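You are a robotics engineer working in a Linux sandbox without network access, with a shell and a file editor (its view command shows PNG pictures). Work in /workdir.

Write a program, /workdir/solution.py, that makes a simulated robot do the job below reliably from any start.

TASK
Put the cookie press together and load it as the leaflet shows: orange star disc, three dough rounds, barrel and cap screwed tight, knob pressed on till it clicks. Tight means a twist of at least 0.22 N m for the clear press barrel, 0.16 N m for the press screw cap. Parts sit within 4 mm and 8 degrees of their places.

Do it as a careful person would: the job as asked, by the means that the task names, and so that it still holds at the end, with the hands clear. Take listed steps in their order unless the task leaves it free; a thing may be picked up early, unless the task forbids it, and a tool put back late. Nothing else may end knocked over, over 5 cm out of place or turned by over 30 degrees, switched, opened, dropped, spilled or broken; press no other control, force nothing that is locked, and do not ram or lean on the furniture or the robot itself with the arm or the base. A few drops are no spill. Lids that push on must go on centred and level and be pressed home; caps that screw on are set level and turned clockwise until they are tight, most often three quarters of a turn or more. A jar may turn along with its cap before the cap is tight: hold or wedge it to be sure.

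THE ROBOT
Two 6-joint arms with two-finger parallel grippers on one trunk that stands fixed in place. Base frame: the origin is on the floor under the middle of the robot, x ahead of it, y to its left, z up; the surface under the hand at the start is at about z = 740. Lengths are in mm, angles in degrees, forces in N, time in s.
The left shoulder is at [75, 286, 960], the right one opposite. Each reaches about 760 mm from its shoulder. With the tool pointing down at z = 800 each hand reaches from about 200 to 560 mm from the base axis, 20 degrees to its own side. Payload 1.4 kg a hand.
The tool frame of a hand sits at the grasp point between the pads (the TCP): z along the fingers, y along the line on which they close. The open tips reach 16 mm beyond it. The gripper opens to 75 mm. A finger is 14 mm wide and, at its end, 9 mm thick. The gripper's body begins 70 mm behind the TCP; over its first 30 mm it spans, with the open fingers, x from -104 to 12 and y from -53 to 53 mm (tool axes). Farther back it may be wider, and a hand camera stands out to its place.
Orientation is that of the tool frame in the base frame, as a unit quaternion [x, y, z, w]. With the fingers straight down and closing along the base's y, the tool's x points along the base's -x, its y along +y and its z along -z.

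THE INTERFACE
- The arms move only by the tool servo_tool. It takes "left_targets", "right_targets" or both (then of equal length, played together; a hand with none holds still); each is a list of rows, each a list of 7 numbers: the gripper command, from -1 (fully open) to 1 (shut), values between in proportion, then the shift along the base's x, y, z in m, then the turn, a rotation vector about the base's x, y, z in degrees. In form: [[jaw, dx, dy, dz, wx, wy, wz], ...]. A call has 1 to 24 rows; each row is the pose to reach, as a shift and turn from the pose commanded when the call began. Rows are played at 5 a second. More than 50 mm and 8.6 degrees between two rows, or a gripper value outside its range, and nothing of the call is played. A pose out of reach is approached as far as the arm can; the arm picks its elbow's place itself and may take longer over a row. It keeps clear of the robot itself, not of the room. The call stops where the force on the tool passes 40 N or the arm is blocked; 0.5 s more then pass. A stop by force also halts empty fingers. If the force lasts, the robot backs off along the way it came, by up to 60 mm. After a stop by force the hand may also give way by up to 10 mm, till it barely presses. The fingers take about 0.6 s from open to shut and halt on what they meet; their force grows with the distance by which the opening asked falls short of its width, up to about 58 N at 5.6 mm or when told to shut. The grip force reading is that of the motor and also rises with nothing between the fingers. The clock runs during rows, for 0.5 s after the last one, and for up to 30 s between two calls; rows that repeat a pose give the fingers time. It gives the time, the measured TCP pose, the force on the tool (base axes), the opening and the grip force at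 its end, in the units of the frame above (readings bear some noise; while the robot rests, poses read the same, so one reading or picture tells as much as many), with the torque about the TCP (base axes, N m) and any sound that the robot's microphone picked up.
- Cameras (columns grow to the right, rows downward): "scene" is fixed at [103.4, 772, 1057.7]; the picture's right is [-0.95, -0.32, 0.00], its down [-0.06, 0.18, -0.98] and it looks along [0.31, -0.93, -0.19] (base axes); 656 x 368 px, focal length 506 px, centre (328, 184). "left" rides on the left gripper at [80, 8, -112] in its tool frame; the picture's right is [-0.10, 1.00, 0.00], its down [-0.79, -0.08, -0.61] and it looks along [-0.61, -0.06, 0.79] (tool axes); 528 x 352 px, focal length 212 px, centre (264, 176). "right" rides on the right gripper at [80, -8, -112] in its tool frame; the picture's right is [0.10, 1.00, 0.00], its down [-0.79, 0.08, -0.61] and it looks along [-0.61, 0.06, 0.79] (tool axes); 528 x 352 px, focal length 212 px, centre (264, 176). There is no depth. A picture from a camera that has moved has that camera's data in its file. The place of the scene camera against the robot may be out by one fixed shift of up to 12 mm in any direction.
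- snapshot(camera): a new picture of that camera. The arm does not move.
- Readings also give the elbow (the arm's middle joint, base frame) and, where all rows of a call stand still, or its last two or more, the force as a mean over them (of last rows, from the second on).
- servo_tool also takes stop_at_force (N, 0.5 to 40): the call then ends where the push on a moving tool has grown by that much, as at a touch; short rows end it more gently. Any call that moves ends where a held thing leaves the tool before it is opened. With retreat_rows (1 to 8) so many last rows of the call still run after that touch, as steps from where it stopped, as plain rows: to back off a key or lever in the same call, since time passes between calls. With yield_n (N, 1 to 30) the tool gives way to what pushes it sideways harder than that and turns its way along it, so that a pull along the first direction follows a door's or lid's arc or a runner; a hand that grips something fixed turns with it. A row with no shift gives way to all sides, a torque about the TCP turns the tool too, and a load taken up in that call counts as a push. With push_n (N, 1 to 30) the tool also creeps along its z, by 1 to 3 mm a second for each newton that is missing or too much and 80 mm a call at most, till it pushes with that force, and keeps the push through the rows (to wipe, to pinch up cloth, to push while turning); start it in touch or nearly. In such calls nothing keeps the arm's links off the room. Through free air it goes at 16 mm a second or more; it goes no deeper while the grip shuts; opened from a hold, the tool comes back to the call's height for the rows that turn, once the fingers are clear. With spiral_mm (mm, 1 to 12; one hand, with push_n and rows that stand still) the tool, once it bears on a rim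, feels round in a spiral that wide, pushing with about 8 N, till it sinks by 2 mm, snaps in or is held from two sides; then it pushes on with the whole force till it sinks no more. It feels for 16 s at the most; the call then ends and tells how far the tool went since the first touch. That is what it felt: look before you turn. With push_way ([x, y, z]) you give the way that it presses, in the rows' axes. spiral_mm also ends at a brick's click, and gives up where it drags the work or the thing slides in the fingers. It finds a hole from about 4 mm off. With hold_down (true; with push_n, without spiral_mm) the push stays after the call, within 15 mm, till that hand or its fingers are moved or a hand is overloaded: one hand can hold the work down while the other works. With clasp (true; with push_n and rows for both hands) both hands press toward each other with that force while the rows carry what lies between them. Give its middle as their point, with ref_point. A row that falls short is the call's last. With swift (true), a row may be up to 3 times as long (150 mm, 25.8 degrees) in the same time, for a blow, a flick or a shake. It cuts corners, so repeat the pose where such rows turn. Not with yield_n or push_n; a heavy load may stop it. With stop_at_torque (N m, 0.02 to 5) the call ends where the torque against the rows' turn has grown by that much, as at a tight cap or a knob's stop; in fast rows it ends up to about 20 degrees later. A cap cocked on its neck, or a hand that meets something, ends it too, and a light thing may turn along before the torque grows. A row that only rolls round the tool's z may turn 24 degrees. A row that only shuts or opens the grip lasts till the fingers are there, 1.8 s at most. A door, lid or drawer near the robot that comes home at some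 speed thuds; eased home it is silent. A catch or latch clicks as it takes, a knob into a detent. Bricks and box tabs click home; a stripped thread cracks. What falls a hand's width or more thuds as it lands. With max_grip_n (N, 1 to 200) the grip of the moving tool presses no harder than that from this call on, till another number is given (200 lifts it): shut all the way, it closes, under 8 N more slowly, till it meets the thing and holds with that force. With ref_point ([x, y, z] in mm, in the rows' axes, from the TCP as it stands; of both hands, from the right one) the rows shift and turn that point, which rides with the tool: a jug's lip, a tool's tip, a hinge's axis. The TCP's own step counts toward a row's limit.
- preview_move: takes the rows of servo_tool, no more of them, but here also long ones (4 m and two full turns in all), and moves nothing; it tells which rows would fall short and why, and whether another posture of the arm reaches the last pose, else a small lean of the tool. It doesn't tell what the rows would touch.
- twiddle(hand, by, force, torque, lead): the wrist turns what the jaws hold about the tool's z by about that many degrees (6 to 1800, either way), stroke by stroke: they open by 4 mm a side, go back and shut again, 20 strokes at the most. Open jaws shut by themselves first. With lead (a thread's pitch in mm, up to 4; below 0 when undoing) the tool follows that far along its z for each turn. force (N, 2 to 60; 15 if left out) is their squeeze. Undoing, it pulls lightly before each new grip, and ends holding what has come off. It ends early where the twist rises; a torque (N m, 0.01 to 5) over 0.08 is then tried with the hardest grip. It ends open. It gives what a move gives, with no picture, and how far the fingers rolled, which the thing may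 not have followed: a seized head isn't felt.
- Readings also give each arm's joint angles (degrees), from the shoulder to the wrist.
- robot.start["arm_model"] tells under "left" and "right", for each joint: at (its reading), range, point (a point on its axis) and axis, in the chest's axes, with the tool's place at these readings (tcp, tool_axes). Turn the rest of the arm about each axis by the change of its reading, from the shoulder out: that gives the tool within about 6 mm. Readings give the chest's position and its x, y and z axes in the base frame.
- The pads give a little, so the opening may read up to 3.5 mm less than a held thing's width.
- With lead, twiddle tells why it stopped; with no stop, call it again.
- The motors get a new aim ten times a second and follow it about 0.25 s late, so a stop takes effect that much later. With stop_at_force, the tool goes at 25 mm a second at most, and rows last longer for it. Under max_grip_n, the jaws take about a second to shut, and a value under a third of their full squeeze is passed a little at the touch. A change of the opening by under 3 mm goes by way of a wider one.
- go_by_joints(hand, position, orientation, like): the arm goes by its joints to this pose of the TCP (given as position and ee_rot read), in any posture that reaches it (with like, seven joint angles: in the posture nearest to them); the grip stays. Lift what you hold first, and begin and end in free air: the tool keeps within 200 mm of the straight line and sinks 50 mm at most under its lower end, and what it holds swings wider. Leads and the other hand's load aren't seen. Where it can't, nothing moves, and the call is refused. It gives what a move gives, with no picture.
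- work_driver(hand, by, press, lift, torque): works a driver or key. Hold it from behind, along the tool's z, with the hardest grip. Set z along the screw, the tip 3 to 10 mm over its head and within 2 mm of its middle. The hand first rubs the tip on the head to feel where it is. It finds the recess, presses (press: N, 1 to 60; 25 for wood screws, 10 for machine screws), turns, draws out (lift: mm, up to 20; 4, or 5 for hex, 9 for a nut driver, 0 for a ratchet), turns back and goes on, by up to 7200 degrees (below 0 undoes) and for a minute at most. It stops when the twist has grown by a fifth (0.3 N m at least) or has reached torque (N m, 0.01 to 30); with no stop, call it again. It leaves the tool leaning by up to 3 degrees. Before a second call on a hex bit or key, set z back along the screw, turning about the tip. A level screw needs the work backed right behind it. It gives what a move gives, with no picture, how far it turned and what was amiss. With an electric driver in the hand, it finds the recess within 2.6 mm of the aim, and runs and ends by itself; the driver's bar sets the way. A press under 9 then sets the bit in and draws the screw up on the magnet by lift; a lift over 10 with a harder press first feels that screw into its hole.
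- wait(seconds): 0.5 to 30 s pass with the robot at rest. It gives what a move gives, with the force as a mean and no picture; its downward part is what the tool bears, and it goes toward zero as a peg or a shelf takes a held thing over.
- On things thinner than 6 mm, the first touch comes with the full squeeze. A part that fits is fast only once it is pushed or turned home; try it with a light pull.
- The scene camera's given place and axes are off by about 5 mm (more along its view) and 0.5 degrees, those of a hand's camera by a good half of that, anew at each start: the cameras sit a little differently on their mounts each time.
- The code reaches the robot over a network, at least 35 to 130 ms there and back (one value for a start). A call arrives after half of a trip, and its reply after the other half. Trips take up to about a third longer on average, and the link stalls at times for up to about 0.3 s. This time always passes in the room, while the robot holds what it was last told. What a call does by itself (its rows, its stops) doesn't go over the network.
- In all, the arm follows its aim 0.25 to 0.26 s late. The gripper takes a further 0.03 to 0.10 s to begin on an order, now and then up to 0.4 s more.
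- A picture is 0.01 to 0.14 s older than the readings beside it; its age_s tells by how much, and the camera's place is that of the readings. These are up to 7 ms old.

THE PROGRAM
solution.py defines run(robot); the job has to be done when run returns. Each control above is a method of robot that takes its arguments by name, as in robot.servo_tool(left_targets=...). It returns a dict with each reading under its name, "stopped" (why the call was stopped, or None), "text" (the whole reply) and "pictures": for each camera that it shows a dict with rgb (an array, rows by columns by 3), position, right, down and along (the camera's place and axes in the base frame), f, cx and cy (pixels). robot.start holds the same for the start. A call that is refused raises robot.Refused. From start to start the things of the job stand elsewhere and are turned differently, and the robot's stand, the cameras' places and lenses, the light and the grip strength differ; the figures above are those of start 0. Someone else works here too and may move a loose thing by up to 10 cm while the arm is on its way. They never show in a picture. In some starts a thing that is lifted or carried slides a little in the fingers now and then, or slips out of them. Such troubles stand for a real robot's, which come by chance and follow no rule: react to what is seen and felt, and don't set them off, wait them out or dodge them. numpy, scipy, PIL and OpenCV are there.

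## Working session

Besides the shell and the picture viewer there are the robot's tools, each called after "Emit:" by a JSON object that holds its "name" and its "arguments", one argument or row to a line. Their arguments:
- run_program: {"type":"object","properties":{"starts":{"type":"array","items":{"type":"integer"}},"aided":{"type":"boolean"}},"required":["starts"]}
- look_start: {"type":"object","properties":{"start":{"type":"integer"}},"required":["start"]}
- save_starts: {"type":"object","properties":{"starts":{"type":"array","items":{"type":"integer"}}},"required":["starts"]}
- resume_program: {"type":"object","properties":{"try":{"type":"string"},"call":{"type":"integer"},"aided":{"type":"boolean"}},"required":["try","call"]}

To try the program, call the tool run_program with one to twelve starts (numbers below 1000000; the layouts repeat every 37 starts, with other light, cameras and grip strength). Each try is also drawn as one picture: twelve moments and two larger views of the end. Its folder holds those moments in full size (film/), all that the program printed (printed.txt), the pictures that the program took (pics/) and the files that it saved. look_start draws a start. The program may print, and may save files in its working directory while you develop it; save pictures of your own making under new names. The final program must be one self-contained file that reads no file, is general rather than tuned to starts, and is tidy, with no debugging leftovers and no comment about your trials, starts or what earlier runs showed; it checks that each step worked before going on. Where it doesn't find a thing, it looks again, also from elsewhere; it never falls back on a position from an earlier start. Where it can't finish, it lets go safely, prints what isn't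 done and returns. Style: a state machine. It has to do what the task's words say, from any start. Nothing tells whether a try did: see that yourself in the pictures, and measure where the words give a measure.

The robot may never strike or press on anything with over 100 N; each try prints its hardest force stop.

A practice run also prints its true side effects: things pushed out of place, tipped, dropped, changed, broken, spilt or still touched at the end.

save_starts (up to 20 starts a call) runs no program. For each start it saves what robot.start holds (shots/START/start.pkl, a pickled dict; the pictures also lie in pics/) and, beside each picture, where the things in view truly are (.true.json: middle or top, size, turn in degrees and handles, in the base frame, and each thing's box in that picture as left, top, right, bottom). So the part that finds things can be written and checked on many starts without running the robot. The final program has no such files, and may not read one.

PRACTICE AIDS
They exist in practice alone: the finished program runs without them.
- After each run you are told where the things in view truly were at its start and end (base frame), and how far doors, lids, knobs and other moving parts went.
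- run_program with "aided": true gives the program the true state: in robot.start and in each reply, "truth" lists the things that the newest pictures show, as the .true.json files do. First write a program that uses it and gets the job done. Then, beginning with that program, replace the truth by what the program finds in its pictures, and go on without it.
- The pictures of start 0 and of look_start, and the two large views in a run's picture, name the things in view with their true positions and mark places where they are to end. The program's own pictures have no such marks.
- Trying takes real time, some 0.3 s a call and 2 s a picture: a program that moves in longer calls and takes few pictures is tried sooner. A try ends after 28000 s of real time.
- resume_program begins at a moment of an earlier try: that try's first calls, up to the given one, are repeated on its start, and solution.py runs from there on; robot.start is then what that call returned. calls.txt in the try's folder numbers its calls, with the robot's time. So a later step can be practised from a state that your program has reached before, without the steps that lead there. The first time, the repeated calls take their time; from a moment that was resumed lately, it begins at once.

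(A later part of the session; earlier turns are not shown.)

```bash
cd /workdir; cat src/a_*.py src/b_*.py src/c_*.py
```

```text
"""Put the cookie press together and load it, with two arms and their hand cameras.

Lengths are in mm and angles in degrees. A pose is a point and a matrix whose columns are the
tool's axes. The arms' readings are somewhat off, so the program fits their errors to the parts
it sees, and lines each carried part up with the press in one and the same picture.
"""
import contextlib
import copy
import itertools
import math
from collections import Counter
from typing import NamedTuple

import cv2
import numpy as np
from scipy.spatial.transform import Rotation

TABLE = 740.0
AHEAD, LEFT, UP = np.eye(3)
DOWN = np.diag([-1.0, 1.0, -1.0])


class Trouble(Exception):
    """A step did not work out."""


# ---------------------------------------------------------------- geometry

def turn(vector):
    """The rotation matrix of a rotation vector."""
    x, y, z = (math.radians(v) for v in vector)
    angle = math.sqrt(x * x + y * y + z * z) + 1e-12
    cross = np.array([[0, -z, y], [z, 0, -x], [-y, x, 0]]) / angle
    return np.eye(3) + math.sin(angle) * cross + (1 - math.cos(angle)) * cross @ cross


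def turn_of(matrix):
    return Rotation.from_matrix(matrix).as_rotvec(degrees=True)


def attitude(yaw, pitch=0.0):
    """Tool axes with the fingers pitched from straight down toward the direction yaw."""
    return turn([0, 0, yaw]) @ turn([0, -pitch, 0]) @ DOWN


def bearing(vector):
    return math.degrees(math.atan2(vector[1], vector[0]))


def apart(a, b):
    """Distance as seen from above."""
    return math.hypot(a[0] - b[0], a[1] - b[1])


def about(axis, angle):
    """A rotation about x, y or z."""
    c, s = math.cos(math.radians(angle)), math.sin(math.radians(angle))
    rows = ([[1, 0, 0], [0, c, -s], [0, s, c]], [[c, 0, s], [0, 1, 0], [-s, 0, c]],
            [[c, -s, 0], [s, c, 0], [0, 0, 1]])
    return np.array(rows[axis])


class Kinematics:
    """One arm's links, and the errors that lie between its readings and its true pose.

    The errors are a shift and a lean of its base, six joint offsets and the sag of three joints.
    """

    LOW = np.array([-148.0, -88, 2, -88, 2, -118])
    HIGH = np.array([173.0, 118, 160, 88, 178, 118])
    UPPER, FORE, FORE_UP, WRIST, HAND, HAND_OUT = 264.0, 245.0, 60.0, 74.05, 166.3, 44.05
    USUAL = np.array([0.0] * 12 + [0.04, 0.05, 0.45])
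    SPREAD = np.array([6, 6, 4, 0.6, 0.6, 0.1] + [0.8, 1, 1, 1.5, 1.5, 1.5] + [0.04, 0.12, 0.25])

    def __init__(self, side):
        self.side = side
        self.base = np.array([60.0, 300.0 * side, 960.0])
        self.errors = self.USUAL.copy()

    def chain(self, q):
        """Tool point, tool axes and the places of the joints for these joint angles."""
        s = self.side
        plane = about(2, -s * q[0])
        shoulder = self.base + plane[:, 0] * 20
        elbow = shoulder + plane @ about(1, q[1])[:, 2] * self.UPPER
        fore = plane @ about(1, q[1] + q[2] - 90)
        wrist = elbow + fore @ [self.FORE, 0, self.FORE_UP]
        link = fore @ about(1, q[3])
        knuckle = wrist + link[:, 0] * self.WRIST
        axes = (link @ about(2, s * (q[4] - 90)) @ about(0, -s * q[5]))[:, ::-1] * [-1, 1, 1]
        tcp = knuckle + axes @ [self.HAND_OUT, 0, self.HAND]
        return tcp, axes, (shoulder, elbow, wrist, knuckle)

    def joints(self, tcp, axes):
        """The inverse of chain; None out of reach."""
        s = self.side
        knuckle = tcp - axes @ [self.HAND_OUT, 0, self.HAND] - self.base
        heading = bearing(knuckle)
        local = about(2, -heading) @ axes
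        swing = math.degrees(math.asin(max(-1, min(1, local[1, 2]))))
        pitch = math.atan2(-local[2, 2], local[0, 2])
        out = math.hypot(knuckle[0], knuckle[1]) - 20 - self.WRIST * math.cos(pitch)
        up = knuckle[2] + self.WRIST * math.sin(pitch)
        span, fore = math.hypot(out, up), math.hypot(self.FORE, self.FORE_UP)
        if not 60 < span < self.UPPER + fore:
            return None
        lift = math.acos((self.UPPER**2 + span**2 - fore**2) / (2 * self.UPPER * span))
        upper = math.atan2(out, up) - lift
        lower = math.atan2(self.FORE_UP, self.FORE) - math.atan2(
            up - self.UPPER * math.cos(upper), out - self.UPPER * math.sin(upper))
        rest = (about(1, math.degrees(pitch)) @ about(2, swing)).T @ local[:, 1]
        return np.array([-s * heading, math.degrees(upper), math.degrees(lower - upper) + 90,
                         math.degrees(pitch - lower), 90 + s * swing, -s * bearing(rest[1:])])

    def true_pose(self, q, errors=None):
        errors = self.errors if errors is None else errors
        _, axes, (shoulder, elbow, wrist, knuckle) = self.chain(q)
        weights = [(14.0, (shoulder + elbow) / 2), (10.0, (elbow + wrist) / 2),
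                   (6.0, knuckle), (9.0, knuckle + axes[:, 2] * 75)]
        outward = (shoulder - self.base) / 20
        bent = q + errors[6:12]
        for k, joint in enumerate((shoulder, elbow, wrist)):
            moment = sum(weight * (at - joint) for weight, at in weights[k:]) @ outward / 1000
            bent[k + 1] += errors[12 + k] * moment
        tcp, axes, _ = self.chain(bent)
        lean = turn(errors[3:6])
        return self.base + errors[:3] + lean @ (tcp - self.base), lean @ axes

    def solve(self, tcp, axes, rounds=3):
        """The joint readings at which the tool truly has this pose; None out of reach."""
        aim, aim_axes = tcp, axes
        for _ in range(rounds):
            q = self.joints(aim, aim_axes)
            if q is None:
                return None
            got, got_axes = self.true_pose(q)
            aim, aim_axes = aim + tcp - got, axes @ got_axes.T @ aim_axes
        return self.joints(aim, aim_axes)

    def slack(self, q):
        """How far the joints are from their limits."""
        return -90.0 if q is None else float(min((q - self.LOW).min(), (self.HIGH - q).min()))


# ---------------------------------------------------------------- the parts

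class Shape:
    """A body of revolution, with heights counted from its foot.

    solids are tubes (inner radius, outer radius, from, to), rims the circles (radius, height)
    that show as edges, and walls the see-through tubes.
    """

    def __init__(self, solids, rims, walls=()):
        self.solids, self.rims, self.walls = list(solids), list(rims), list(walls)
        self.radius = max(tube[1] for tube in self.solids)
        self.height = max(tube[3] for tube in self.solids)

    def stacked(self, other, height):
        def raised(tubes):
            return [(a, b, low + height, high + height) for a, b, low, high in tubes]
        return Shape(self.solids + raised(other.solids),
                     self.rims + [(r, z + height) for r, z in other.rims],
                     self.walls + raised(other.walls))


class Body:
    """A shape at a place."""

    def __init__(self, shape, foot, axes=np.eye(3)):
        self.shape, self.foot, self.axes = shape, np.array(foot, float), axes

    @property
    def middle(self):
        return self.foot + self.axes[:, 2] * self.shape.height / 2

    @property
    def tilt(self):
        return math.degrees(math.acos(min(1, self.axes[2, 2])))

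    def moved(self, twist):
        """Shifted by the twist's first half and turned about the middle by its second."""
        rotation = turn(twist[3:])
        foot = self.middle + twist[:3] + rotation @ (self.foot - self.middle)
        return Body(self.shape, foot, rotation @ self.axes)

    def placed(self, origin, axes):
        """This body, given in a frame at that pose, in the frame around it."""
        return Body(self.shape, origin + axes @ self.foot, axes @ self.axes)

    def within(self, origin, axes):
        return Body(self.shape, (self.foot - origin) @ axes, axes.T @ self.axes)

    def circle(self, radius, height, count):
        angles = np.arange(count) * 2 * np.pi / count
        outward = np.column_stack([np.cos(angles), np.sin(angles), 0 * angles])
        return self.foot + (radius * outward + height * UP) @ self.axes.T

    def columns(self):
        """Upright cylinders (x, y, radius, top) that enclose the body."""
        lean = math.sin(math.radians(self.tilt))
        points = [(self.foot + height * self.axes[:, 2], radius)
                  for _, radius, low, high in self.shape.solids for height in (low, high)[lean < 0.1:]]
        return [(x, y, radius, z + radius * lean) for (x, y, z), radius in points]

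    def hides(self, points, eye):
        start = (points - self.foot) @ self.axes
        ray = (eye - self.foot) @ self.axes - start + 1e-6
        nearest = -(start * ray)[:, :2].sum(1) / (ray[:, :2] ** 2).sum(1)
        hidden = np.zeros(len(points), bool)
        for inner, outer, low, high in self.shape.solids:
            ends = np.sort((np.array([[low + 1], [high - 1]]) - start[:, 2]) / ray[:, 2], 0).clip(0, 1)
            along = np.vstack([ends, nearest.clip(*ends)])
            off = np.linalg.norm(start[:, :2] + along[..., None] * ray[:, :2], axis=2)
            hidden |= (ends[1] > ends[0]) & (off[2] < outer - 1) & (off[:2].max(0) > inner + 1)
        return hidden

    def contour(self, eye):
        """Points on the edges that show from the eye, and the edges' directions there."""
        axis, points, tangents = self.axes[:, 2], [], []
        for radius, height in self.shape.rims:
            circle = self.circle(radius, height, int(16 + 1.4 * radius))
            points.append(circle)
            tangents.append(np.cross(axis, circle - self.foot) / radius)
        x, y, _ = (eye - self.foot) @ self.axes
        for _, radius, low, high in self.shape.solids + self.shape.walls:
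            if high - low > 8 and math.hypot(x, y) > 2 * radius:
                heights = np.arange(low + 2.5, high - 2, 3.5)[:, None]
                for side in (-1, 1):
                    angle = math.atan2(y, x) + side * math.acos(radius / math.hypot(x, y))
                    offset = self.axes @ [radius * math.cos(angle), radius * math.sin(angle), 0]
                    points.append(self.foot + offset + heights * axis)
                    tangents.append(0 * heights + axis)
        points, tangents = np.vstack(points), np.vstack(tangents)
        shows = ~self.hides(points, eye)
        return points[shows], tangents[shows]


def _kind(name, d): return next((k for k in VIVID + PLAIN if k.name == name), None) or (lambda k: (k.__dict__.update(d), k)[1])(Kind.__new__(Kind))  # DEV
class Kind:
    """A sort of part and how it looks.

    marks are the level circles by which it is first spotted. Its colour, taken on the circle
    patch if it has one, is log(red / green), log(green / blue) and log brightness, all against
    the table's. It stands this high above the table, give or take the doubt.
    """

    def __init__(self, name, shape, marks, patch=None, colour=(0, 0, 0), shade=0.3, stands=0.0, doubt=0.2):
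        self.name, self.shape, self.marks, self.patch = name, shape, marks, patch
        self.colour = np.float32(colour)
        self.spread = np.float32([*(0.06 + 0.25 * np.abs(colour[:2])), shade])
        self.level, self.doubt = TABLE + stands, doubt

    def __reduce__(self): return (_kind, (self.name, self.__dict__))  # DEV

    def likeness(self, colours):
        off = (colours - self.colour) ** 2 @ self.spread**-2
        return 1 / (1 + (off / 6) ** 2)

    def topped(self, part, height):
        """The kind that this one becomes with a part put in at that height."""
        radius, z = part.marks[0]
        marks = [(radius, z + height), RING.marks[1]] if part in (BARREL, CAP) else self.marks
        return Kind("press", self.shape.stacked(part.shape, height), marks)


DISC_SHAPE = Shape([(0, 23.5, 0, 5)], [(23.5, 4.4), (23.5, 0.4)])
DISC, BLUE, YELLOW = (
    Kind(name, DISC_SHAPE, [(23.5, 4.4)], (20, 5), colour, stands=18, doubt=0.4)
    for name, colour in (("orange disc", (0.56, 0.7, 0.33)), ("blue disc", (-0.4, -0.47, 0)),
                         ("yellow disc", (0.15, 1.05, 0.32))))
ROUND_SHAPE = Shape([(0, 19.5, 0, 24)], [(19.4, 22.3), (19.4, 2)])
COCOA, VANILLA = (
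    Kind(name, ROUND_SHAPE, [(19.3, 23)], (12, 24), colour, stands=2, doubt=4)
    for name, colour in (("cocoa round", (0.31, 0.28, -0.67)), ("vanilla round", (0.1, 0.28, 0.32))))
KNOB = Kind("knob", Shape([(0, 11, 0, 14), (0, 18, 14, 24), (0, 14, 24, 28)],
                          [(11, 0.3), (17.6, 14), (17.7, 24), (13.7, 28)]),
            [(17.7, 24)], (10, 28), (1.03, 0.11, 0.18))
CAP = Kind("cap", Shape([(6, 29, 0, 16)], [(28.5, 15.7), (29, 0.3), (8, 17), (6, 14.5)]),
           [(28.5, 15.7), (7, 16)], (18, 17), (0.02, 0.04, 0), shade=0.5)
RING = Kind("ring", Shape([(24.7, 29, 0, 23), (20, 26, 0, 8)],
                          [(26.2, 24), (24.7, 22), (28.5, 23.3), (29, 0), (20, 7.7)]),
            [(25.5, 23), (28.5, 23.3)], (24, 24), (0, 0, -0.1), shade=0.6)
PLUNGER = Kind("plunger", Shape([(0, 20.5, 0, 10), (0, 5.5, 10, 78), (0, 4, 78, 90)],
                                [(20.4, 9.6), (20.4, 0.3), (5.5, 10), (5.5, 77.7), (3.7, 89.5)]),
               [(20.4, 9.6)], (14, 10), (0.02, 0.04, 0.28), shade=0.15)
BARREL = Kind("barrel", Shape([(21.3, 24, 0, 13), (21.3, 24, 75, 95)],
                              [(21.6, 94.7), (23.7, 94.7), (23.8, 75), (21.3, 75), (21.2, 13),
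                               (24, 13), (24, 1)], [(21.3, 24, 13, 75)]),
              [(22.5, 94.7), (21.2, 13)], (22.6, 95), (0.01, 0.03, 0.2))
VIVID = (DISC, BLUE, YELLOW, KNOB)
PLAIN = (COCOA, COCOA, VANILLA, CAP, RING, PLUNGER, BARREL)


# ---------------------------------------------------------------- pictures

CELL = 2.5

# Tool x, distance outward from the pad, and tool z, along a finger's edges as its camera sees them.
FINGER_EDGES = ([(7.16, 1.94, 14), (8.27, 6.19, -15.04), (9.83, 19.56, -51.12), (13.19, 18.1, -58)],
                [(-7.93, 0, 13), (-36.9, 0, -30)])
FINGER_CORNERS = np.array([(7, 0, 16), (7, 3, 16), (-8, 0, 16), (-8, 3, 16), (10, 21, -51),
                           (-62, 0, -58), (13, 0, -58), (13, 21, -58)], float)
PALM_CORNERS = np.array(list(itertools.product((-60, 14), (-56, 56), (-58, -104))), float)


def on_finger(points, side, width):
    return (np.array(points, float) + [0, width / 2, 0]) * [1, side, 1]


def edge_field(image, scale=1):
    """Edge strength from 0 to 1, as a vector at twice the angle of the edge's normal."""
    image = cv2.resize(image.astype(np.float32), None, fx=scale, fy=scale, interpolation=cv2.INTER_CUBIC)
    image = cv2.GaussianBlur(image, (0, 0), 0.55 * scale)
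    gx, gy = (cv2.Sobel(image, -1, k, 1 - k, scale=scale / 8) for k in (1, 0))
    xx, yy, xy = (cv2.transform(a, np.full((1, 3), 1 / 3)) for a in (gx * gx, gy * gy, gx * gy))
    size = np.sqrt(xx + yy) + 1e-3
    norm = size * (cv2.dilate(size, np.ones((2 * scale + 1,) * 2)) + 4)
    return np.dstack([(xx - yy) / norm, 2 * xy / norm])


def sample(image, pixels):
    pixels = np.asarray(pixels, np.float32) - 0.5
    return cv2.remap(image, pixels, None, cv2.INTER_LINEAR)


def disk(radius):
    reach = int(radius / CELL)
    x, y = np.mgrid[-reach:reach + 1, -reach:reach + 1]
    return (np.hypot(x, y) <= radius / CELL).astype(np.uint8)


def annulus(radius):
    """Weights on a circle in the grid, and twice the angle round it."""
    reach = int(radius / CELL) + 2
    y, x = np.mgrid[-reach:reach + 1, -reach:reach + 1]
    weights = np.exp(-((np.hypot(x, y) - radius / CELL) / 0.7) ** 2)
    return np.float32(weights / weights.sum()), np.float32(2 * np.arctan2(y, x))


class Grid:
    """Cells on the table, all over the work area or only round a point; rows run along x."""

    def __init__(self, around=(0, 0), reach=1000):
        self.x = np.arange(max(150, around[0] - reach), min(860, around[0] + reach), CELL, np.float32)
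        self.y = np.arange(max(-400, around[1] - reach), min(440, around[1] + reach), CELL, np.float32)

    def distance_from(self, point):
        return np.sqrt((self.x[:, None] - float(point[0])) ** 2 + (self.y - float(point[1])) ** 2)

    def peak(self, values):
        """The cell with the highest value, and its place on the table."""
        row, column = np.unravel_index(values.argmax(), values.shape)
        return (row, column), np.array([self.x[row], self.y[column], TABLE], float)

    def read(self, values, points):
        rows = ((points[..., 0] - self.x[0]) / CELL).round().astype(int).clip(0, len(self.x) - 1)
        columns = ((points[..., 1] - self.y[0]) / CELL).round().astype(int).clip(0, len(self.y) - 1)
        return values[rows, columns]


def shifts(*pairs):
    """Twists that shift along each direction by its span."""
    return np.array([[*(span * np.asarray(way)), 0, 0, 0] for way, span in pairs])


def leans(*pairs):
    return np.roll(shifts(*pairs), 3, axis=1)


def camera_pose(picture):
    return np.array(picture["position"]), np.column_stack([picture[k] for k in ("right", "down", "along")])


class View:
    """A picture of a hand camera, and where it was taken from."""

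    def __init__(self, hand, picture):
        self.hand, self.rgb, self.width = hand, picture["rgb"], hand.width
        self.focal, self.centre = picture["f"], np.array([picture["cx"], picture["cy"]])
        self.told, self.load, self.white, self.sightings = camera_pose(picture), hand.load, None, []
        self.locate()
        self.slopes = np.column_stack([self.shift_by(error) for error in np.eye(len(hand.arm.errors))])
        self.free = np.ones(self.rgb.shape[:2], np.uint8)
        for corners in [PALM_CORNERS] + [on_finger(FINGER_CORNERS, s, self.width) for s in (-1, 1)]:
            pixels = self.project(self.tcp + corners @ self.tool.T)
            cv2.fillConvexPoly(self.free, cv2.convexHull(pixels.astype(np.int32)), 0)
        self.free = cv2.erode(self.free, np.ones((9, 9)))

    def locate(self):
        """Work out the camera's true pose by what is known of the arm's errors."""
        point, axes = self.hand.told_mount
        tool = self.told[1] @ axes.T
        self.q = self.hand.arm.joints(self.told[0] - tool @ point, tool)
        self.tcp, self.tool = self.hand.arm.true_pose(self.q)
        self.eye, self.axes = self.tcp + self.tool @ self.hand.eye, self.tool @ axes

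    def shift_by(self, error):
        """How the camera shifts and turns with an error of the arm."""
        tcp, tool = self.hand.arm.true_pose(self.q, self.hand.arm.errors + 0.1 * error)
        return 10 * np.append(tcp + tool @ self.hand.eye - self.eye, turn_of(tool @ self.tool.T))

    def project(self, points):
        x, y, z = self.axes.T @ (points - self.eye).reshape(-1, 3).T
        scale = self.focal / np.maximum(z, 1)
        pixels = np.column_stack([self.centre[0] + scale * x, self.centre[1] + scale * y])
        return pixels.reshape(*points.shape[:-1], 2)

    def shows(self, points, past_fingers=False):
        """Which points lie in the picture and are not behind the gripper or its load."""
        pixels = self.project(points)
        free = np.ones_like(self.free) if past_fingers else self.free
        shown = sample(free, pixels[None])[0] > 0
        if self.load is not None and not past_fingers:
            shown &= ~self.load.placed(self.tcp, self.tool).hides(points, self.eye)
        return shown

    def table_colour(self):
        """The median colour of the middle of the table; None if little of it shows."""
        points = np.array(list(itertools.product(range(350, 610, 8), range(-240, 240, 8), [TABLE])))
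        points = points[self.shows(points)]
        if len(points) > 100:
            return np.median(sample(self.rgb, self.project(points)[None])[0], axis=0)
        return None

    def balance(self):
        """Take the table's colour for white, at this picture's brightness."""
        colour, white = self.table_colour(), self.hand.white
        self.white = white if colour is None else white * np.clip(colour[1] / white[1], 0.8, 1.25)

    def tint(self, colours):
        logs = np.log((colours + np.float32(8)) / np.float32(self.white + 8))
        red, green, blue = np.moveaxis(logs, -1, 0)
        return np.stack([red - green, green - blue, np.maximum(np.maximum(red, green), blue)], -1)

    def likeness(self, kind, body, past_fingers=False):
        """How well the colour on this body agrees with that of its kind, from 0 to 1."""
        if kind.patch is None:
            return 1.0
        points = body.circle(*kind.patch, 24)
        points = points[self.shows(points, past_fingers) & ~body.hides(points, self.eye)]
        if len(points) < 6:
            return 0.0
        colours = sample(self.rgb, self.project(points)[None])[0]
        return float(kind.likeness(self.tint(np.median(colours, axis=0))))

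    def filling(self, body, mouth):
        """The kind whose colour shows on a body's top, down in a tube with its mouth on this point."""
        points = np.vstack([body.circle(radius, body.shape.height, 24) for radius in (8, 13, 17)])
        crossing = points + (self.eye - points) * (mouth[2] - points[0, 2]) / (self.eye[2] - points[0, 2])
        points = points[(np.linalg.norm(crossing - mouth, axis=1) < 19) & self.shows(points)]
        if not len(points):
            return None
        unshaded = self.tint(np.median(sample(self.rgb, self.project(points)[None])[0], axis=0)) + [0, 0, 0.4]
        return min((DISC, COCOA, VANILLA, RING), key=lambda kind: (unshaded - kind.colour) ** 2 @ [16, 16, 1])

    def overhead(self, grid, height):
        """The level at this height as if seen from above, and what shows of it."""
        corner = np.array([grid.x[0], grid.y[0], height]) - self.eye
        lens = np.array([[self.focal, 0, self.centre[0] - 0.5], [0, self.focal, self.centre[1] - 0.5], UP])
        warp = lens @ self.axes.T @ np.column_stack([CELL * LEFT, CELL * AHEAD, corner])
        image, shown = (cv2.warpPerspective(source, warp, (len(grid.y), len(grid.x)),
                                            flags=cv2.WARP_INVERSE_MAP | cv2.INTER_LINEAR)
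                        for source in (self.rgb, self.free))
        rows, columns = np.ogrid[:len(grid.x), :len(grid.y)]
        shown[warp[2, 0] * columns + warp[2, 1] * rows < -warp[2, 2]] = 0
        return image, cv2.erode(shown, np.ones((3, 3))).astype(np.float32)

    def nearness(self, grid):
        """A weight that falls off for cells far from the camera."""
        return np.minimum(1, 300**2 / (grid.distance_from(self.eye) ** 2 + float(self.eye[2] - TABLE) ** 2))

    def evidence(self, kind, level, grid):
        """A map of how much each place looks like a part of this kind, and a map of its weight."""
        score, weight, colour = 1.0, 1.0, 1.0
        for radius, height in kind.marks:
            image, shown = self.overhead(grid, level + height)
            field = edge_field(image) * shown[..., None]
            ring, angle = annulus(radius)
            share = cv2.filter2D(shown, -1, ring)
            found = (cv2.filter2D(field[..., 0], -1, ring * np.cos(angle))
                     + cv2.filter2D(field[..., 1], -1, ring * np.sin(angle)))
            score = score * cv2.dilate(found.clip(0) / np.maximum(share, 0.7), np.ones((2, 2)))
            weight = (share > 0.7) * np.float32(weight)
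        if kind.patch:
            image, _ = self.overhead(grid, level + kind.patch[1])
            colour = cv2.filter2D(kind.likeness(self.tint(image)), -1, annulus(kind.patch[0])[0])
        return score ** (1 / len(kind.marks)) * colour * weight, weight * self.nearness(grid)

    def align(self, points, tangents, motions, masked=True):
        """How much of each motion, from -1 to 1, lays these edge points best on the picture's edges.

        Also gives the mean edge strength found.
        """
        pixels = self.project(points)
        way = self.project(points + 0.1 * tangents) - pixels
        angle = 2 * np.arctan2(way[:, 1], way[:, 0])
        normals = -np.column_stack([np.cos(angle), np.sin(angle)]) / len(points)
        reach = np.array([np.abs(self.project(points + m) - pixels).max() for m in motions])
        low = np.maximum(pixels.min(0) - reach.sum() - 6, 0).astype(int)
        high = (pixels.max(0) + reach.sum() + 6).astype(int)
        crop = np.s_[low[1]:high[1], low[0]:high[0]]
        field = edge_field(self.rgb[crop], 2)
        if masked:
            field *= self.free[crop].repeat(2, 0).repeat(2, 1)[..., None]

        def scores(amounts):
            moved = np.float32(points) + np.tensordot(np.float32(amounts), np.float32(motions), 1)
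            return np.tensordot(sample(field, (self.project(moved) - low) * 2), normals, 2)

        counts = np.ceil(reach / max(0.9, (np.prod(2 * reach + 1) / 10000) ** (1 / len(reach))))
        grid = np.array(list(itertools.product(*(np.linspace(-1, 1, 2 * int(n) + 1) for n in counts))))
        best = grid[np.argmax(scores(grid) - 0.02 * (grid**2).sum(1))]
        around = np.array(list(itertools.product((0, -1, 1), repeat=len(motions)))) / counts
        for step in np.repeat([0.6, 0.3, 0.15, 0.07], 3):
            found = scores(best + step * around)
            best = best + step * around[found.argmax()]
        return best, float(found.max())

    def fit(self, body, twists, others=(), held=False):
        """Move a body, by up to these twists, till it matches the picture.

        Gives the moved body and its mean edge strength, which is 0 if too little of it shows.
        """
        for scale in (1, 0.2):
            points, tangents = body.contour(self.eye)
            shown = self.shows(points, held)
            for other in others:
                shown &= ~other.hides(points, self.eye)
            if shown.mean() < (0.3 if self.load else 0.6) or shown.sum() < 30:
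                return body, 0.0
            points, tangents = points[shown], tangents[shown]
            motions = [t[:3] + np.cross(np.radians(t[3:]), points - body.middle) for t in twists * scale]
            amounts, score = self.align(points, tangents, np.array(motions), not held)
            body = body.moved(amounts @ twists * scale)
        return body, score

    def finger_offset(self):
        """How far the fingers appear from where they are expected, in tool axes."""
        points, tangents = [], []
        for side, edge in itertools.product((-1, 1), FINGER_EDGES):
            corners = on_finger(edge, side, self.width) @ self.tool.T + self.tcp
            for a, b in zip(corners, corners[1:]):
                points += list(np.linspace(a, b, int(np.linalg.norm(b - a) / 2.5) + 2)[1:-1])
                tangents += [(b - a) / np.linalg.norm(b - a)] * (len(points) - len(tangents))
        motions = 8 * self.tool.T[:, None] * np.ones((len(points), 1))
        return 8 * self.align(np.array(points), np.array(tangents), motions, masked=False)[0]
```

```bash
cd /workdir; cat src/d_*.py src/e_*.py
```

```text
# ---------------------------------------------------------------- what stands where

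class Thing:
    """A part, the level on which it should stand, and how far that is in doubt."""

    def __init__(self, kind, body):
        self.kind, self.body = kind, body
        self.level, self.doubt = kind.level, kind.doubt


def level_shifts(span):
    return shifts((AHEAD, span), (LEFT, span))


def cheapest(entries):
    return min(entries, key=lambda entry: entry[0])


class World:
    """The things on the table, fitted together with the arms' errors to all pictures."""

    SURE = 0.25

    def __init__(self, arms):
        self.arms, self.things, self.views = arms, [], []

    def others(self, thing):
        return [other.body for other in self.things if other is not thing]

    @staticmethod
    def match(view, kind, body, span, others=()):
        """The body fitted to a picture, and how surely it is a part of that kind."""
        body, strength = view.fit(body, level_shifts(span), others)
        return body, strength and strength * view.likeness(kind, body)

    def sight(self, view):
        """Note where in a picture the things show that are still at their places."""
        view.sightings = []
        for thing in self.things:
            body, quality = self.match(view, thing.kind, thing.body, 4, self.others(thing))
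            if quality > self.SURE:
                view.sightings.append((thing, view.project(body.middle), body.shape.height / 2))

    def learn(self, view):
        """Mend the arms' errors and the things' places by one more picture."""
        self.sight(view)
        self.views.append(view)
        self.adjust()

    def unpin(self, thing):
        """Part a thing that moves from the pictures of its old place."""
        former = copy.copy(thing)
        for view in self.views:
            view.sightings = [(former if seen is thing else seen, *rest) for seen, *rest in view.sightings]

    def measure(self, view, thing):
        """Put a thing's place right by a picture from close by; False if it isn't about there."""
        body, quality = self.match(view, thing.kind, thing.body, 7, self.others(thing))
        if quality < self.SURE:
            return False
        if apart(body.foot, thing.body.foot) > 4:
            self.unpin(thing)
        thing.body = body
        return True

    def trace(self, thing, views, reach=1000):
        """Find again a thing that was moved; False if these pictures don't show it."""
        grid = Grid(thing.body.foot, reach)
        levels = np.arange(TABLE, thing.kind.level + 1, 9)
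        quality, bodies = max((self.search(thing.kind, level, views, grid, 3, thing) for level in levels),
                              key=lambda found: found[0])
        if quality < self.SURE or not bodies:
            return False
        self.unpin(thing)
        thing.body = Body(thing.kind.shape, np.median([body.foot for body in bodies.values()], axis=0))
        thing.level = thing.body.foot[2]
        return True

    def search(self, kind, level, views, grid, slack, itself=None):
        """The likeliest place of a part: how sure it is, and its body in each view that shows it."""
        maps = [view.evidence(kind, level, grid) for view in views]
        total = sum(cv2.dilate(score, disk(slack)) * weight for score, weight in maps)
        total /= sum(weight for _, weight in maps) + 0.3
        for other in self.others(itself):
            total[grid.distance_from(other.foot) < other.shape.radius + kind.shape.radius - 6] = 0
        best = 0.0, {}
        for _ in range(4):
            cell, place = grid.peak(total)
            if total[cell] <= 0.05 + best[0] / 2:
                break
            away = grid.distance_from(place)
            bodies, merit, count = {}, 0.0, 0.3
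            for view, (score, weight) in zip(views, maps):
                if weight[cell] > 0:
                    foot = grid.peak((score + 1) * (away <= slack + CELL))[1] + (level - TABLE) * UP
                    body, quality = self.match(view, kind, Body(kind.shape, foot), 4, self.others(itself))
                    merit, count = merit + quality * weight[cell], count + (quality > 0) * weight[cell]
                    if quality > self.SURE:
                        bodies[view] = body
            best = max(best, (merit / count, bodies), key=lambda found: found[0])
            total[away < 25 + slack] = 0
        return best

    def find(self, kind, slack):
        """Search all pictures for a part and enter it among the things, if it shows."""
        quality, bodies = self.search(kind, kind.level, self.views, Grid(), slack)
        if quality > 0.8 * self.SURE and bodies:
            thing = Thing(kind, Body(kind.shape, np.median([body.foot for body in bodies.values()], axis=0)))
            self.things.append(thing)
            for view, body in bodies.items():
                view.sightings.append((thing, view.project(body.middle), body.shape.height / 2))

    def adjust(self, tolerances=(2.0, 2.0)):
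        """Least squares for the arms' errors and the things' places; misfits past the tolerance count less."""
        views = [view for view in self.views if view.sightings]
        things = list(dict.fromkeys(s[0] for view in views for s in view.sightings))
        size = len(Kinematics.USUAL)
        first = {owner: size * k for k, owner in enumerate(self.arms)}
        first.update({thing: size * len(self.arms) + 3 * k for k, thing in enumerate(things)})
        for tolerance in tolerances:
            weights = np.concatenate([arm.SPREAD for arm in self.arms]
                                     + [[100, 100, thing.doubt] for thing in things]) ** -2.0
            wanted = np.concatenate([arm.USUAL - arm.errors for arm in self.arms]
                                    + [(thing.level - thing.body.foot[2]) * UP for thing in things])
            normal, pull = np.diag(weights), weights * wanted
            for view in views:
                slopes, misses, spread = self.linearise(view, first, len(pull), tolerance)
                weighted = np.linalg.solve(spread, slopes)
                normal += slopes.T @ weighted
                pull += misses @ weighted
            step = np.linalg.solve(normal, pull)
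            for arm in self.arms:
                arm.errors = arm.errors + step[first[arm]:][:size]
            for thing in things:
                thing.body = thing.body.moved(np.append(step[first[thing]:][:3], np.zeros(3)))
            for view in self.views:
                view.locate()

    @staticmethod
    def linearise(view, first, size, tolerance):
        """A picture's misfits, their slopes against the unknowns, and their covariance."""
        slopes = np.zeros((2 * len(view.sightings), size))
        by_pose, misses, noise = [], [], []
        for k, (thing, pixel, height) in enumerate(view.sightings):
            point = thing.body.foot + height * UP
            x, y, z = (point - view.eye) @ view.axes
            by_point = view.focal / z * np.array([[1, 0, -x / z], [0, 1, -y / z]]) @ view.axes.T
            slopes[2 * k:2 * k + 2, first[thing]:first[thing] + 3] = by_point
            by_pose.append(np.hstack([-by_point, np.radians(np.cross(by_point, point - view.eye))]))
            miss = pixel - view.project(point)
            blur = math.hypot(0.3, (0.2 + 0.2 * thing.doubt) * view.focal / z)
            misses += list(miss)
            noise += [blur**2 * (1 + miss @ miss / tolerance**2) ** 2] * 2
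        by_pose, start = np.vstack(by_pose), first[view.hand.arm]
        slopes[:, start:start + view.slopes.shape[1]] = by_pose @ view.slopes
        wobble = by_pose * np.repeat([0.4, 0.1], 3)
        return slopes, np.array(misses), np.diag(noise) + wobble @ wobble.T

    def missing(self):
        return list((Counter(VIVID + PLAIN) - Counter(thing.kind for thing in self.things)).elements())

    def take_stock(self):
        """Fit the arms' errors to the vivid parts, then find the others by the mended poses."""
        self.things = []
        for view in self.views:
            view.sightings = []
        for kind in VIVID:
            self.find(kind, 30)
        self.adjust((100, 30, 10, 5, 3))
        for kind in self.missing():
            self.find(kind, 5)
            self.adjust((5,))
        for view in self.views:
            self.sight(view)
        self.adjust()


# ---------------------------------------------------------------- moving the arms

# With the elbow's angle under this, the arm is nearly straight and the hand swings at each quick move.
STRAIGHT = 42.0


def steps_between(a, b, step, angle=7.0):
    """Into how many rows the way between two poses has to be cut."""
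    return 1 + int(max(np.linalg.norm(b[0] - a[0]) / step, np.linalg.norm(turn_of(b[1] @ a[1].T)) / angle))


class Link:
    """The robot, its latest readings and the sounds that it has heard."""

    def __init__(self, robot):
        self.robot, self.now, self.heard = robot, robot.start, ""

    def servo(self, **arguments):
        try:
            self.now = self.robot.servo_tool(**arguments)
        except self.robot.Refused as refusal:
            raise Trouble(f"a move was refused ({refusal})") from refusal
        self.heard += str(self.now.get("heard", ""))
        return self.now


class Hand:
    """An arm with its gripper and camera.

    load is the body that it holds, in the tool's frame; lost is where the last one slipped out.
    """

    def __init__(self, link, name, side):
        self.link, self.name, self.side, self.arm = link, name, side, Kinematics(side)
        self.jaw, self.load, self.lost, self.white = -1.0, None, None, None
        tcp, axes = self.told_pose
        eye, eye_axes = camera_pose(link.now["pictures"][name])
        self.told_mount = (eye - tcp) @ axes, axes.T @ eye_axes
        self.eye = self.told_mount[0]

    def reading(self, name):
        return np.array(self.link.now[f"{self.name}_{name}"], float)

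    @property
    def width(self):
        return float(self.reading("gripper_width"))

    @property
    def told_pose(self):
        return self.reading("position"), Rotation.from_quat(self.reading("ee_rot")).as_matrix()

    @property
    def q(self):
        q = self.arm.joints(*self.told_pose)
        return np.delete(self.reading("joint angles"), 2) if q is None else q

    @property
    def pose(self):
        return self.arm.true_pose(self.q)

    @property
    def carried(self):
        return self.load.placed(*self.pose)

    def facing(self, point, swing=0.0, pitch=0.0):
        """Tool axes at a point, swung from the direction in which the arm reaches out to it."""
        return attitude(bearing(point - self.arm.base) + swing, pitch)

    def reaches(self, tcp, axes, slack=2.0):
        """The joint angles for a pose, or None if it is too near the arm's limits."""
        q = self.arm.solve(tcp, axes, 2)
        return q if self.arm.slack(q) >= slack else None

    def aim(self, tcp, axes):
        """What the readings will say at a true pose."""
        q = self.arm.solve(tcp, axes)
        if self.arm.slack(q) < -2:
            raise Trouble(f"the {self.name} arm can't reach far enough")
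        return self.arm.chain(q)[:2]

    def servo(self, moves, **options):
        """Play rows of a shift and a turn; False if the call was stopped."""
        rows = [[float(v) for v in (self.jaw, *np.divide(shift, 1000), *spin)] for shift, spin in moves]
        stopped = self.link.servo(**{f"{self.name}_targets": rows}, **options)["stopped"]
        if self.load is not None and (self.width < 3 or "left the tool" in (stopped or "")):
            self.lost, self.load = self.carried, None
            raise Trouble(f"the {self.name} hand lost its load")
        return not stopped

    def eased(self, poses):
        """These poses, with short steps and a rest added where the arm is nearly straight."""
        way, last, rest = [], self.q, 0
        for pose in poses:
            q = self.arm.joints(*pose)
            q = last if q is None else q
            count = int(abs(min(q[2], STRAIGHT) - min(last[2], STRAIGHT)) / 0.4)
            way += [self.arm.chain(between)[:2] for between in np.linspace(last, q, count + 2)[1:-1]] + [pose]
            last, rest = q, 8 if count else max(0, rest - 1)
        return way + way[-1:] * rest

    def play(self, poses, **options):
        """Go through poses as the readings tell them, which also takes out the arm's lag so far."""
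        poses = self.eased(poses)
        for first in range(0, len(poses), 22):
            tcp, axes = self.told_pose
            moves = [(p - tcp, turn_of(a @ axes.T)) for p, a in poses[first:first + 22]]
            if not self.servo(moves, **options):
                return False
        return True

    def nudge(self, shift=(0, 0, 0), spin=(0, 0, 0), rows=1, rest=0, **options):
        """Shift and turn from the commanded pose, then stand still for some rows."""
        shares = [k / rows for k in range(1, rows + 1)] + [1] * rest
        return self.servo([(np.multiply(shift, s), np.multiply(spin, s)) for s in shares], **options)

    def glide(self, tcp, axes, step=15.0, **options):
        """Go straight to a pose."""
        start, goal = self.told_pose, self.aim(tcp, axes)
        spin = turn_of(goal[1] @ start[1].T)
        shares = np.linspace(0, 1, steps_between(start, goal, step) + 1)[1:]
        poses = [(start[0] + s * (goal[0] - start[0]), turn(s * spin) @ start[1]) for s in shares]
        return self.play(poses + [goal], **options)

    def settle(self, tcp, axes, within=0.5):
        """Come to rest right at a pose, always from the same side so that friction acts alike."""
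        goal = self.aim(tcp, axes)
        detour = goal[0] + self.facing(tcp) @ [0, 3, -3], goal[1]
        for _ in range(4):
            if apart(self.told_pose[0], goal[0]) < within and abs(self.told_pose[0][2] - goal[0][2]) < 1.5:
                return
            self.play([detour, detour, goal, goal])

    def follow(self, way):
        """Go along joint angles."""
        poses = [self.arm.chain(q)[:2] for q in way]
        if not self.play(poses + poses[-1:]):
            raise Trouble(f"the {self.name} arm was stopped on its way")

    def sink(self, depth, force=5.0):
        """Feel downward, by about this depth at most, till the tool bears on something."""
        tcp, axes = self.pose
        way = self.aim(tcp - depth * UP, axes)[0] - self.aim(tcp, axes)[0]
        push = {"push_n": force, "push_way": list(way / np.linalg.norm(way))}
        height, rows = tcp[2], min(23, int(depth / 4))
        while height > tcp[2] - depth - 8:
            self.nudge(rest=rows, **push)
            before, height, rows = height, self.pose[0][2], 2
            if before - height < 1.5:
                return

    def withdraw(self, distance):
        """Go back and up, as far as the arm reaches."""
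        tcp, axes = self.pose
        for share, way in itertools.product((1, 0.75, 0.5, 0.25), (UP - axes[:, 2], -axes[:, 2])):
            goal = tcp + share * distance * way / np.linalg.norm(way)
            if self.reaches(goal, axes, 0) is not None:
                self.glide(goal, axes, 10)
                return

    def grip(self, force):
        self.jaw = 1.0
        self.nudge(rest=1, max_grip_n=force)

    def open(self, width=75.0):
        jaw = 1 - min(width, 75) / 37.5
        if jaw != self.jaw:
            self.jaw, self.load = jaw, None
            self.nudge()

    def look(self):
        view = View(self, self.link.robot.snapshot(camera=self.name)["pictures"][self.name])
        if self.white is not None:
            view.balance()
        return view

    def inspect_load(self):
        """Take a picture and see in it how the load sits in the fingers."""
        view = self.look()
        x, y, z = view.tool.T
        before = self.load.placed(view.tcp, view.tool)
        body, _ = view.fit(before, np.vstack([shifts((x, 5), (y, 1.5), (z, 5)), leans((y, 6))]), held=True)
        points = before.contour(view.eye)[0]
        moved = body.foot + (points - before.foot) @ before.axes @ body.axes.T
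        if np.linalg.norm(view.project(moved) - view.project(points), axis=1).mean() > 1.5:
            self.load = view.load = body.within(view.tcp, view.tool)
        return view

    def deepen(self, drop):
        """Take the load to be this much lower than thought, along the ray on which the camera sees it."""
        ray = self.load.middle - self.eye
        self.load = self.load.moved(np.append(-drop * ray / (ray @ self.load.axes[:, 2]), np.zeros(3)))

    def calibrate(self, views):
        """Find the camera's place by the fingers, and its white balance by the table."""
        self.eye = self.eye - np.median([view.finger_offset() for view in views], axis=0)
        self.white = np.median([c for c in map(View.table_colour, views) if c is not None], axis=0)
        for view in views:
            view.locate()
            view.balance()
```

```bash
cd /workdir; cat src/f_*.py
```

```text
# ---------------------------------------------------------------- planning

# Spheres that enclose a finger (x, z, radius) and the rest of the hand (x, y, z, radius), in tool axes.
FINGER_SPHERES = ([(x, 11, 5) for x in (3, -4)] + [(x, 1, 6) for x in (2, -6, -13)]
                  + [(x, -12, 7) for x in (2, -9, -20)] + [(x, -27, 9) for x in (1, -14, -29)]
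                  + [(x, -45, 11) for x in (0, -15, -30, -45)])
BODY_SPHERES = ([(x, y, -79, 20) for x in (-86, -59, -32, -5) for y in (-37, -12, 12, 37)]
                + [(80, 0, -112, 24), (45, 0, -130, 18), (-44, 0, -130, 48)])

# How far the fingertips reach beyond the TCP.
TIP = 16.0

# How far the wrist is wound either way for a stroke of screwing.
WIND = 110.0


class Handling(NamedTuple):
    """How a part is held: at what height, how far beyond the TCP, at what width and how hard."""
    height: float
    beyond: float
    width: float
    force: float

    @property
    def opening(self):
        return min(75.0, self.width + 24)

    def load(self, shape, pitch):
        """A body so held at this pitch, in the tool's frame."""
        axes = attitude(0, pitch).T
        return Body(shape, self.beyond * UP - self.height * axes[:, 2], axes)

    def raised(self, height):
        return self._replace(height=self.height + height, force=200)

    def stretched(self):
        """With the very tips, for a thing at the end of the arm's reach."""
        return self._replace(height=self.height + 1, beyond=self.beyond + 6)


HANDLING = {RING: Handling(14, 9, 58, 40), DISC: Handling(2, 14, 47, 25),
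            BARREL: Handling(80, 8, 48, 200), COCOA: Handling(20, 8, 40, 15),
            VANILLA: Handling(20, 8, 40, 15), PLUNGER: Handling(68, 4, 11, 40),
            CAP: Handling(11, 11.5, 58, 40), KNOB: Handling(20, 10, 36, 200)}


class Grip(NamedTuple):
    """A way to take hold of a thing."""
    hand: Hand
    axes: np.ndarray
    handling: Handling

    def pose(self, body, back=0.0):
        """The tool's pose at the body, or so far back on its way there."""
        way = UP - self.axes[:, 2]
        point = body.foot + body.axes[:, 2] * self.handling.height
        return point - self.axes[:, 2] * self.handling.beyond + back * way / np.linalg.norm(way), self.axes


def pitch_of(load):
    """The tool's pitch at which a load stands upright."""
    return math.degrees(math.atan2(-load.axes[0, 2], -load.axes[2, 2]))


def upright(hand, load, foot, swing):
    """The tool's pose with a load standing upright on a point."""
    axes = hand.facing(foot, swing, pitch_of(load))
    return foot - axes @ load.foot, axes


def spheres(hand, q, width, load=None):
    """Centres and radii of spheres round the fingers, the load, the hand and the forearm, in this order."""
    tcp, axes, (_, elbow, wrist, knuckle) = hand.arm.chain(q)
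    local = [(x, side * (width / 2 + r - 1), z, r) for side in (-1, 1) for x, z, r in FINGER_SPHERES]
    for _, radius, low, high in load.shape.solids + load.shape.walls if load else ():
        local += [(*(load.foot + z * load.axes[:, 2]), radius) for z in np.arange(low + 4, high, 18)]
    local = np.array(local + BODY_SPHERES, float)
    true_tcp, true_axes = hand.arm.true_pose(q)
    links = np.vstack([knuckle, np.linspace(wrist, elbow, 5)]) + true_tcp - tcp
    return np.vstack([true_tcp + local[:, :3] @ true_axes.T, links]), np.append(local[:, 3], [45] * 6)


class Planner:
    """Finds free places, grips and ways among the things of a world.

    A hand looks at a thing from HOVER before it takes it. If the press is farther from its arm
    than RELAY, it leaves its parts for the other hand.
    """

    HOVER = 50.0
    RELAY = 620.0
    SWINGS = sorted(range(-105, 106, 15), key=abs)

    def __init__(self, world):
        self.world, self.grid = world, Grid()
        self.bare, self.leaflet, self.rest = None, math.inf, []

    def map_table(self):
        """Work out where the table is bare, and where the leaflet and the discs' rest stand."""
        world, votes, weights = self.world, 0.0, 0.1
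        for view in world.views:
            image, shown = view.overhead(self.grid, TABLE)
            weight = shown * view.nearness(self.grid)
            votes += weight * (((view.tint(image) / np.float32([0.07, 0.07, 0.2])) ** 2).sum(-1) < 1)
            weights += weight
        self.bare = cv2.medianBlur((votes > 0.4 * weights).astype(np.uint8), 3)
        discs = [t.body.foot for t in world.things if t.kind in (DISC, BLUE, YELLOW)]
        middle = np.abs(self.grid.y) < 150
        ends = (cv2.erode(self.bare, disk(10))[:, middle] * self.grid.x[:, None]).max(0)
        self.leaflet = max(np.percentile(ends, 15) + 10, *(t.body.foot[0] + 40 for t in world.things))
        along = max((a - b for a in discs for b in discs), key=np.linalg.norm)
        along = along / np.linalg.norm(along) if along.any() else AHEAD
        self.rest = [(*(discs[0] + k * along)[:2], 32, TABLE + 10) for k in range(-90, 91, 15)]
        for thing in world.things:
            if thing.kind in PLAIN + (KNOB,):
                away = self.grid.distance_from(thing.body.foot) - thing.body.shape.radius
                if self.bare[(away > 14) & (away < 20)].mean() > 0.88:
                    self.bare[away <= 14] = 1
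            if thing.doubt > 1:
                self.ground(thing)

    def ground(self, thing):
        """Take a thing's level for sure where it stands on the bare table, and doubt it elsewhere."""
        under = self.bare[self.grid.distance_from(thing.body.foot) < thing.body.shape.radius + 3]
        thing.doubt = 0.2 if under.size and under.mean() > 0.95 else 4.0
        if thing.doubt < 1:
            thing.level = thing.body.foot[2] = TABLE

    def obstacles(self, ignore=None):
        """Upright cylinders (x, y, radius, top) round all things but one."""
        columns = [column for body in self.world.others(ignore) for column in body.columns()]
        return np.reshape(self.rest + columns, (-1, 4))

    def room(self, centres, radii, obstacles):
        """The least gap between some spheres and the things or the leaning leaflet."""
        aside = np.hypot(centres[:, :1] - obstacles[:, 0], centres[:, 1:2] - obstacles[:, 1]) - obstacles[:, 2]
        gaps = np.hypot(aside.clip(0), (centres[:, 2:] - obstacles[:, 3]).clip(0)).min(1, initial=999)
        leaflet = self.leaflet + 0.3 * (centres[:, 2] - TABLE) - centres[:, 0]
        return float((np.minimum(gaps, leaflet) - radii).min())

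    def strain(self, hand, poses, width, obstacles, wanted):
        """The cost of these poses for want of room or for a straight arm; infinite if one can't be taken."""
        room, elbow = wanted, STRAIGHT + 4
        for pose in poses:
            q = hand.reaches(*pose)
            if q is None:
                return math.inf
            centres, radii = spheres(hand, q, width)
            body = (centres[:, 2] - radii - TABLE)[2 * len(FINGER_SPHERES):].min()
            room, elbow = min(room, body + 8, self.room(centres, radii, obstacles)), min(elbow, q[2])
        return (wanted - room) ** 2 / 3 + (STRAIGHT + 4 - elbow) ** 2 / 6 if room > 1 else math.inf

    def grip(self, hand, thing, handling, surcharges):
        """The cost and the best of a hand's grips on a thing, given what each pitch costs later on."""
        obstacles, best = self.obstacles(thing), (math.inf, None)
        for (pitch, surcharge), swing in itertools.product(surcharges.items(), self.SWINGS):
            cost = pitch + surcharge + abs(swing) / 12
            if cost < best[0]:
                grip = Grip(hand, hand.facing(thing.body.foot, swing, pitch), handling)
                poses = [grip.pose(thing.body, back) for back in (0, self.HOVER, self.HOVER / 2)]
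                best = cheapest([best, (cost + self.strain(hand, poses, handling.opening, obstacles, 16), grip)])
        return best

    def delivery(self, hand, load, foot, heights, onto=None):
        """The cost and the best swing for holding a load upright at these heights over a point."""
        obstacles, best = self.obstacles(onto), (math.inf, None)
        for swing in self.SWINGS:
            if abs(swing) / 12 < best[0]:
                poses = [upright(hand, load, foot + height * UP, swing) for height in heights]
                best = cheapest([best, (abs(swing) / 12 + self.strain(hand, poses, 70, obstacles, 20), swing)])
        return best

    def spot_costs(self, thing, hands):
        """A map of how ill each place suits for standing a thing on, to be worked at by these hands."""
        margin = cv2.distanceTransform(np.pad(self.bare, 1), cv2.DIST_L2, 5)[1:-1, 1:-1] * CELL
        costs = np.where(margin > thing.body.shape.radius + 8, 3 * (60 - margin).clip(0), math.inf)
        for other in self.world.others(thing):
            gap = self.grid.distance_from(other.foot) - other.shape.radius - thing.body.shape.radius
            wanted = 75 if other.shape.height > 50 else 50
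            costs += np.where(gap > 18, 2 * (wanted - gap).clip(0), math.inf)
            base = min((hand.arm.base for hand in hands), key=lambda point: apart(point, other.foot))
            if apart(base, other.foot) > 520:
                behind = other.foot + (base - other.foot) * 160 / apart(base, other.foot)
                costs += (120 - self.grid.distance_from(behind)).clip(0) * (apart(base, other.foot) - 520) / 100
        return costs

    def spot(self, thing, hand, heir):
        """A free place near a thing where one hand can stand it and another, or the same, take it well."""
        away = self.grid.distance_from(hand.arm.base)
        costs = self.spot_costs(thing, [heir]) + np.where((230 < away) & (away < 610), 0, math.inf)
        costs += 0.3 * self.grid.distance_from(thing.body.foot)
        costs += (np.abs(self.grid.distance_from(heir.arm.base) - 380) - 90).clip(0)
        cell, place = self.grid.peak(-costs)
        return place if costs[cell] < math.inf else None

    def site(self, press, hands):
        """Where to build the press, and the hand that can screw on it there."""
        found = []
        for main, helper in (hands, hands[::-1]):
            near, far = (self.grid.distance_from(hand.arm.base) for hand in (main, helper))
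            costs = self.spot_costs(press, hands) + np.where((270 < near) & (near < 435), 0, math.inf)
            costs += 0.6 * (far - 440).clip(0) + 200 * (far > self.RELAY)
            costs += 2 * (near - 400).clip(0) + 2 * (330 - near).clip(0)
            costs += 110 * (self.grid.distance_from(press.body.foot) > CELL)
            cell, place = self.grid.peak(-costs)
            found.append((costs[cell], place, main))
        cost, place, main = cheapest(found)
        if cost == math.inf:
            raise Trouble("there is no free place for the press")
        return place, main

    def meeting(self, hand, holder):
        """Where one hand can turn the lifted press while the other holds its ring, and the holder's pitch."""
        obstacles, best = self.obstacles(), (math.inf, None)
        for x, y, z in itertools.product(range(280, 441, 40), range(40, 241, 40), (830, 860, 885)):
            place = np.array([x, y * hand.side, z], float)
            poses = [upright(hand, hand.load, place, swing) for swing in (0, WIND, -WIND)]
            cost = apart(place, hand.pose[0]) / 50 + (z - 830) / 10 + self.strain(hand, poses, 60, obstacles, 20)
            for pitch in (85, 80) if cost < best[0] else ():
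                axes = holder.facing(place, 0, pitch)
                poses = [(place + 12 * UP - back * axes[:, 2], axes) for back in (90, 45, 4)]
                strain = self.strain(holder, poses, 75, obstacles, 30)
                best = cheapest([best, (cost + 85 - pitch + strain, (place, pitch))])
        if best[1] is None:
            raise Trouble("the hands find no place to meet")
        return best[1]

    def way(self, hand, goal):
        """Joint angles, row by row, of the lowest way to a goal that keeps well clear of everything."""
        obstacles, best = self.obstacles(), (-math.inf, None)
        for height in (0, 880, 920, 960, 1000, 1050):
            stops = [hand.q, self.raised(hand, hand.q, height), self.raised(hand, goal, height), goal]
            way = stops[:1]
            for a, b in zip(stops, stops[1:]):
                if a is not b and np.abs(a - b).max() > 0.2:
                    probes = [hand.arm.chain(q)[:2] for q in np.linspace(a, b, 5)]
                    count = max(steps_between(p, q, 8, 1.8) for p, q in zip(probes, probes[1:]))
                    way += list(np.linspace(a, b, count + 1)[1:])
            rooms = []
            for q in way:
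                centres, radii = spheres(hand, q, hand.width, hand.load)
                rooms.append(min(self.room(centres, radii, obstacles), (centres[:, 2] - radii).min() - TABLE - 25))
            ramp = 6.0 * np.arange(len(way))
            wanted = np.minimum(np.minimum(rooms[0] + ramp, rooms[-1] + ramp[::-1]), 30)
            best = max(best, (min(rooms - wanted), way[1:] or [goal]), key=lambda found: found[0])
            if best[0] > -3:
                break
        return best[1]

    @staticmethod
    def raised(hand, q, height):
        """Joint angles with the tool at least this high, drawn in as far as that needs."""
        tcp, axes, _ = hand.arm.chain(q)
        inward = (hand.arm.base - tcp) * [1, 1, 0] / apart(hand.arm.base, tcp)
        for pull in range(0, 300, 15) if tcp[2] < height else ():
            found = hand.arm.joints(tcp + pull * inward + (height - tcp[2]) * UP, axes)
            if hand.arm.slack(found) > 2 and found[2] > STRAIGHT:
                return found
        return q
```

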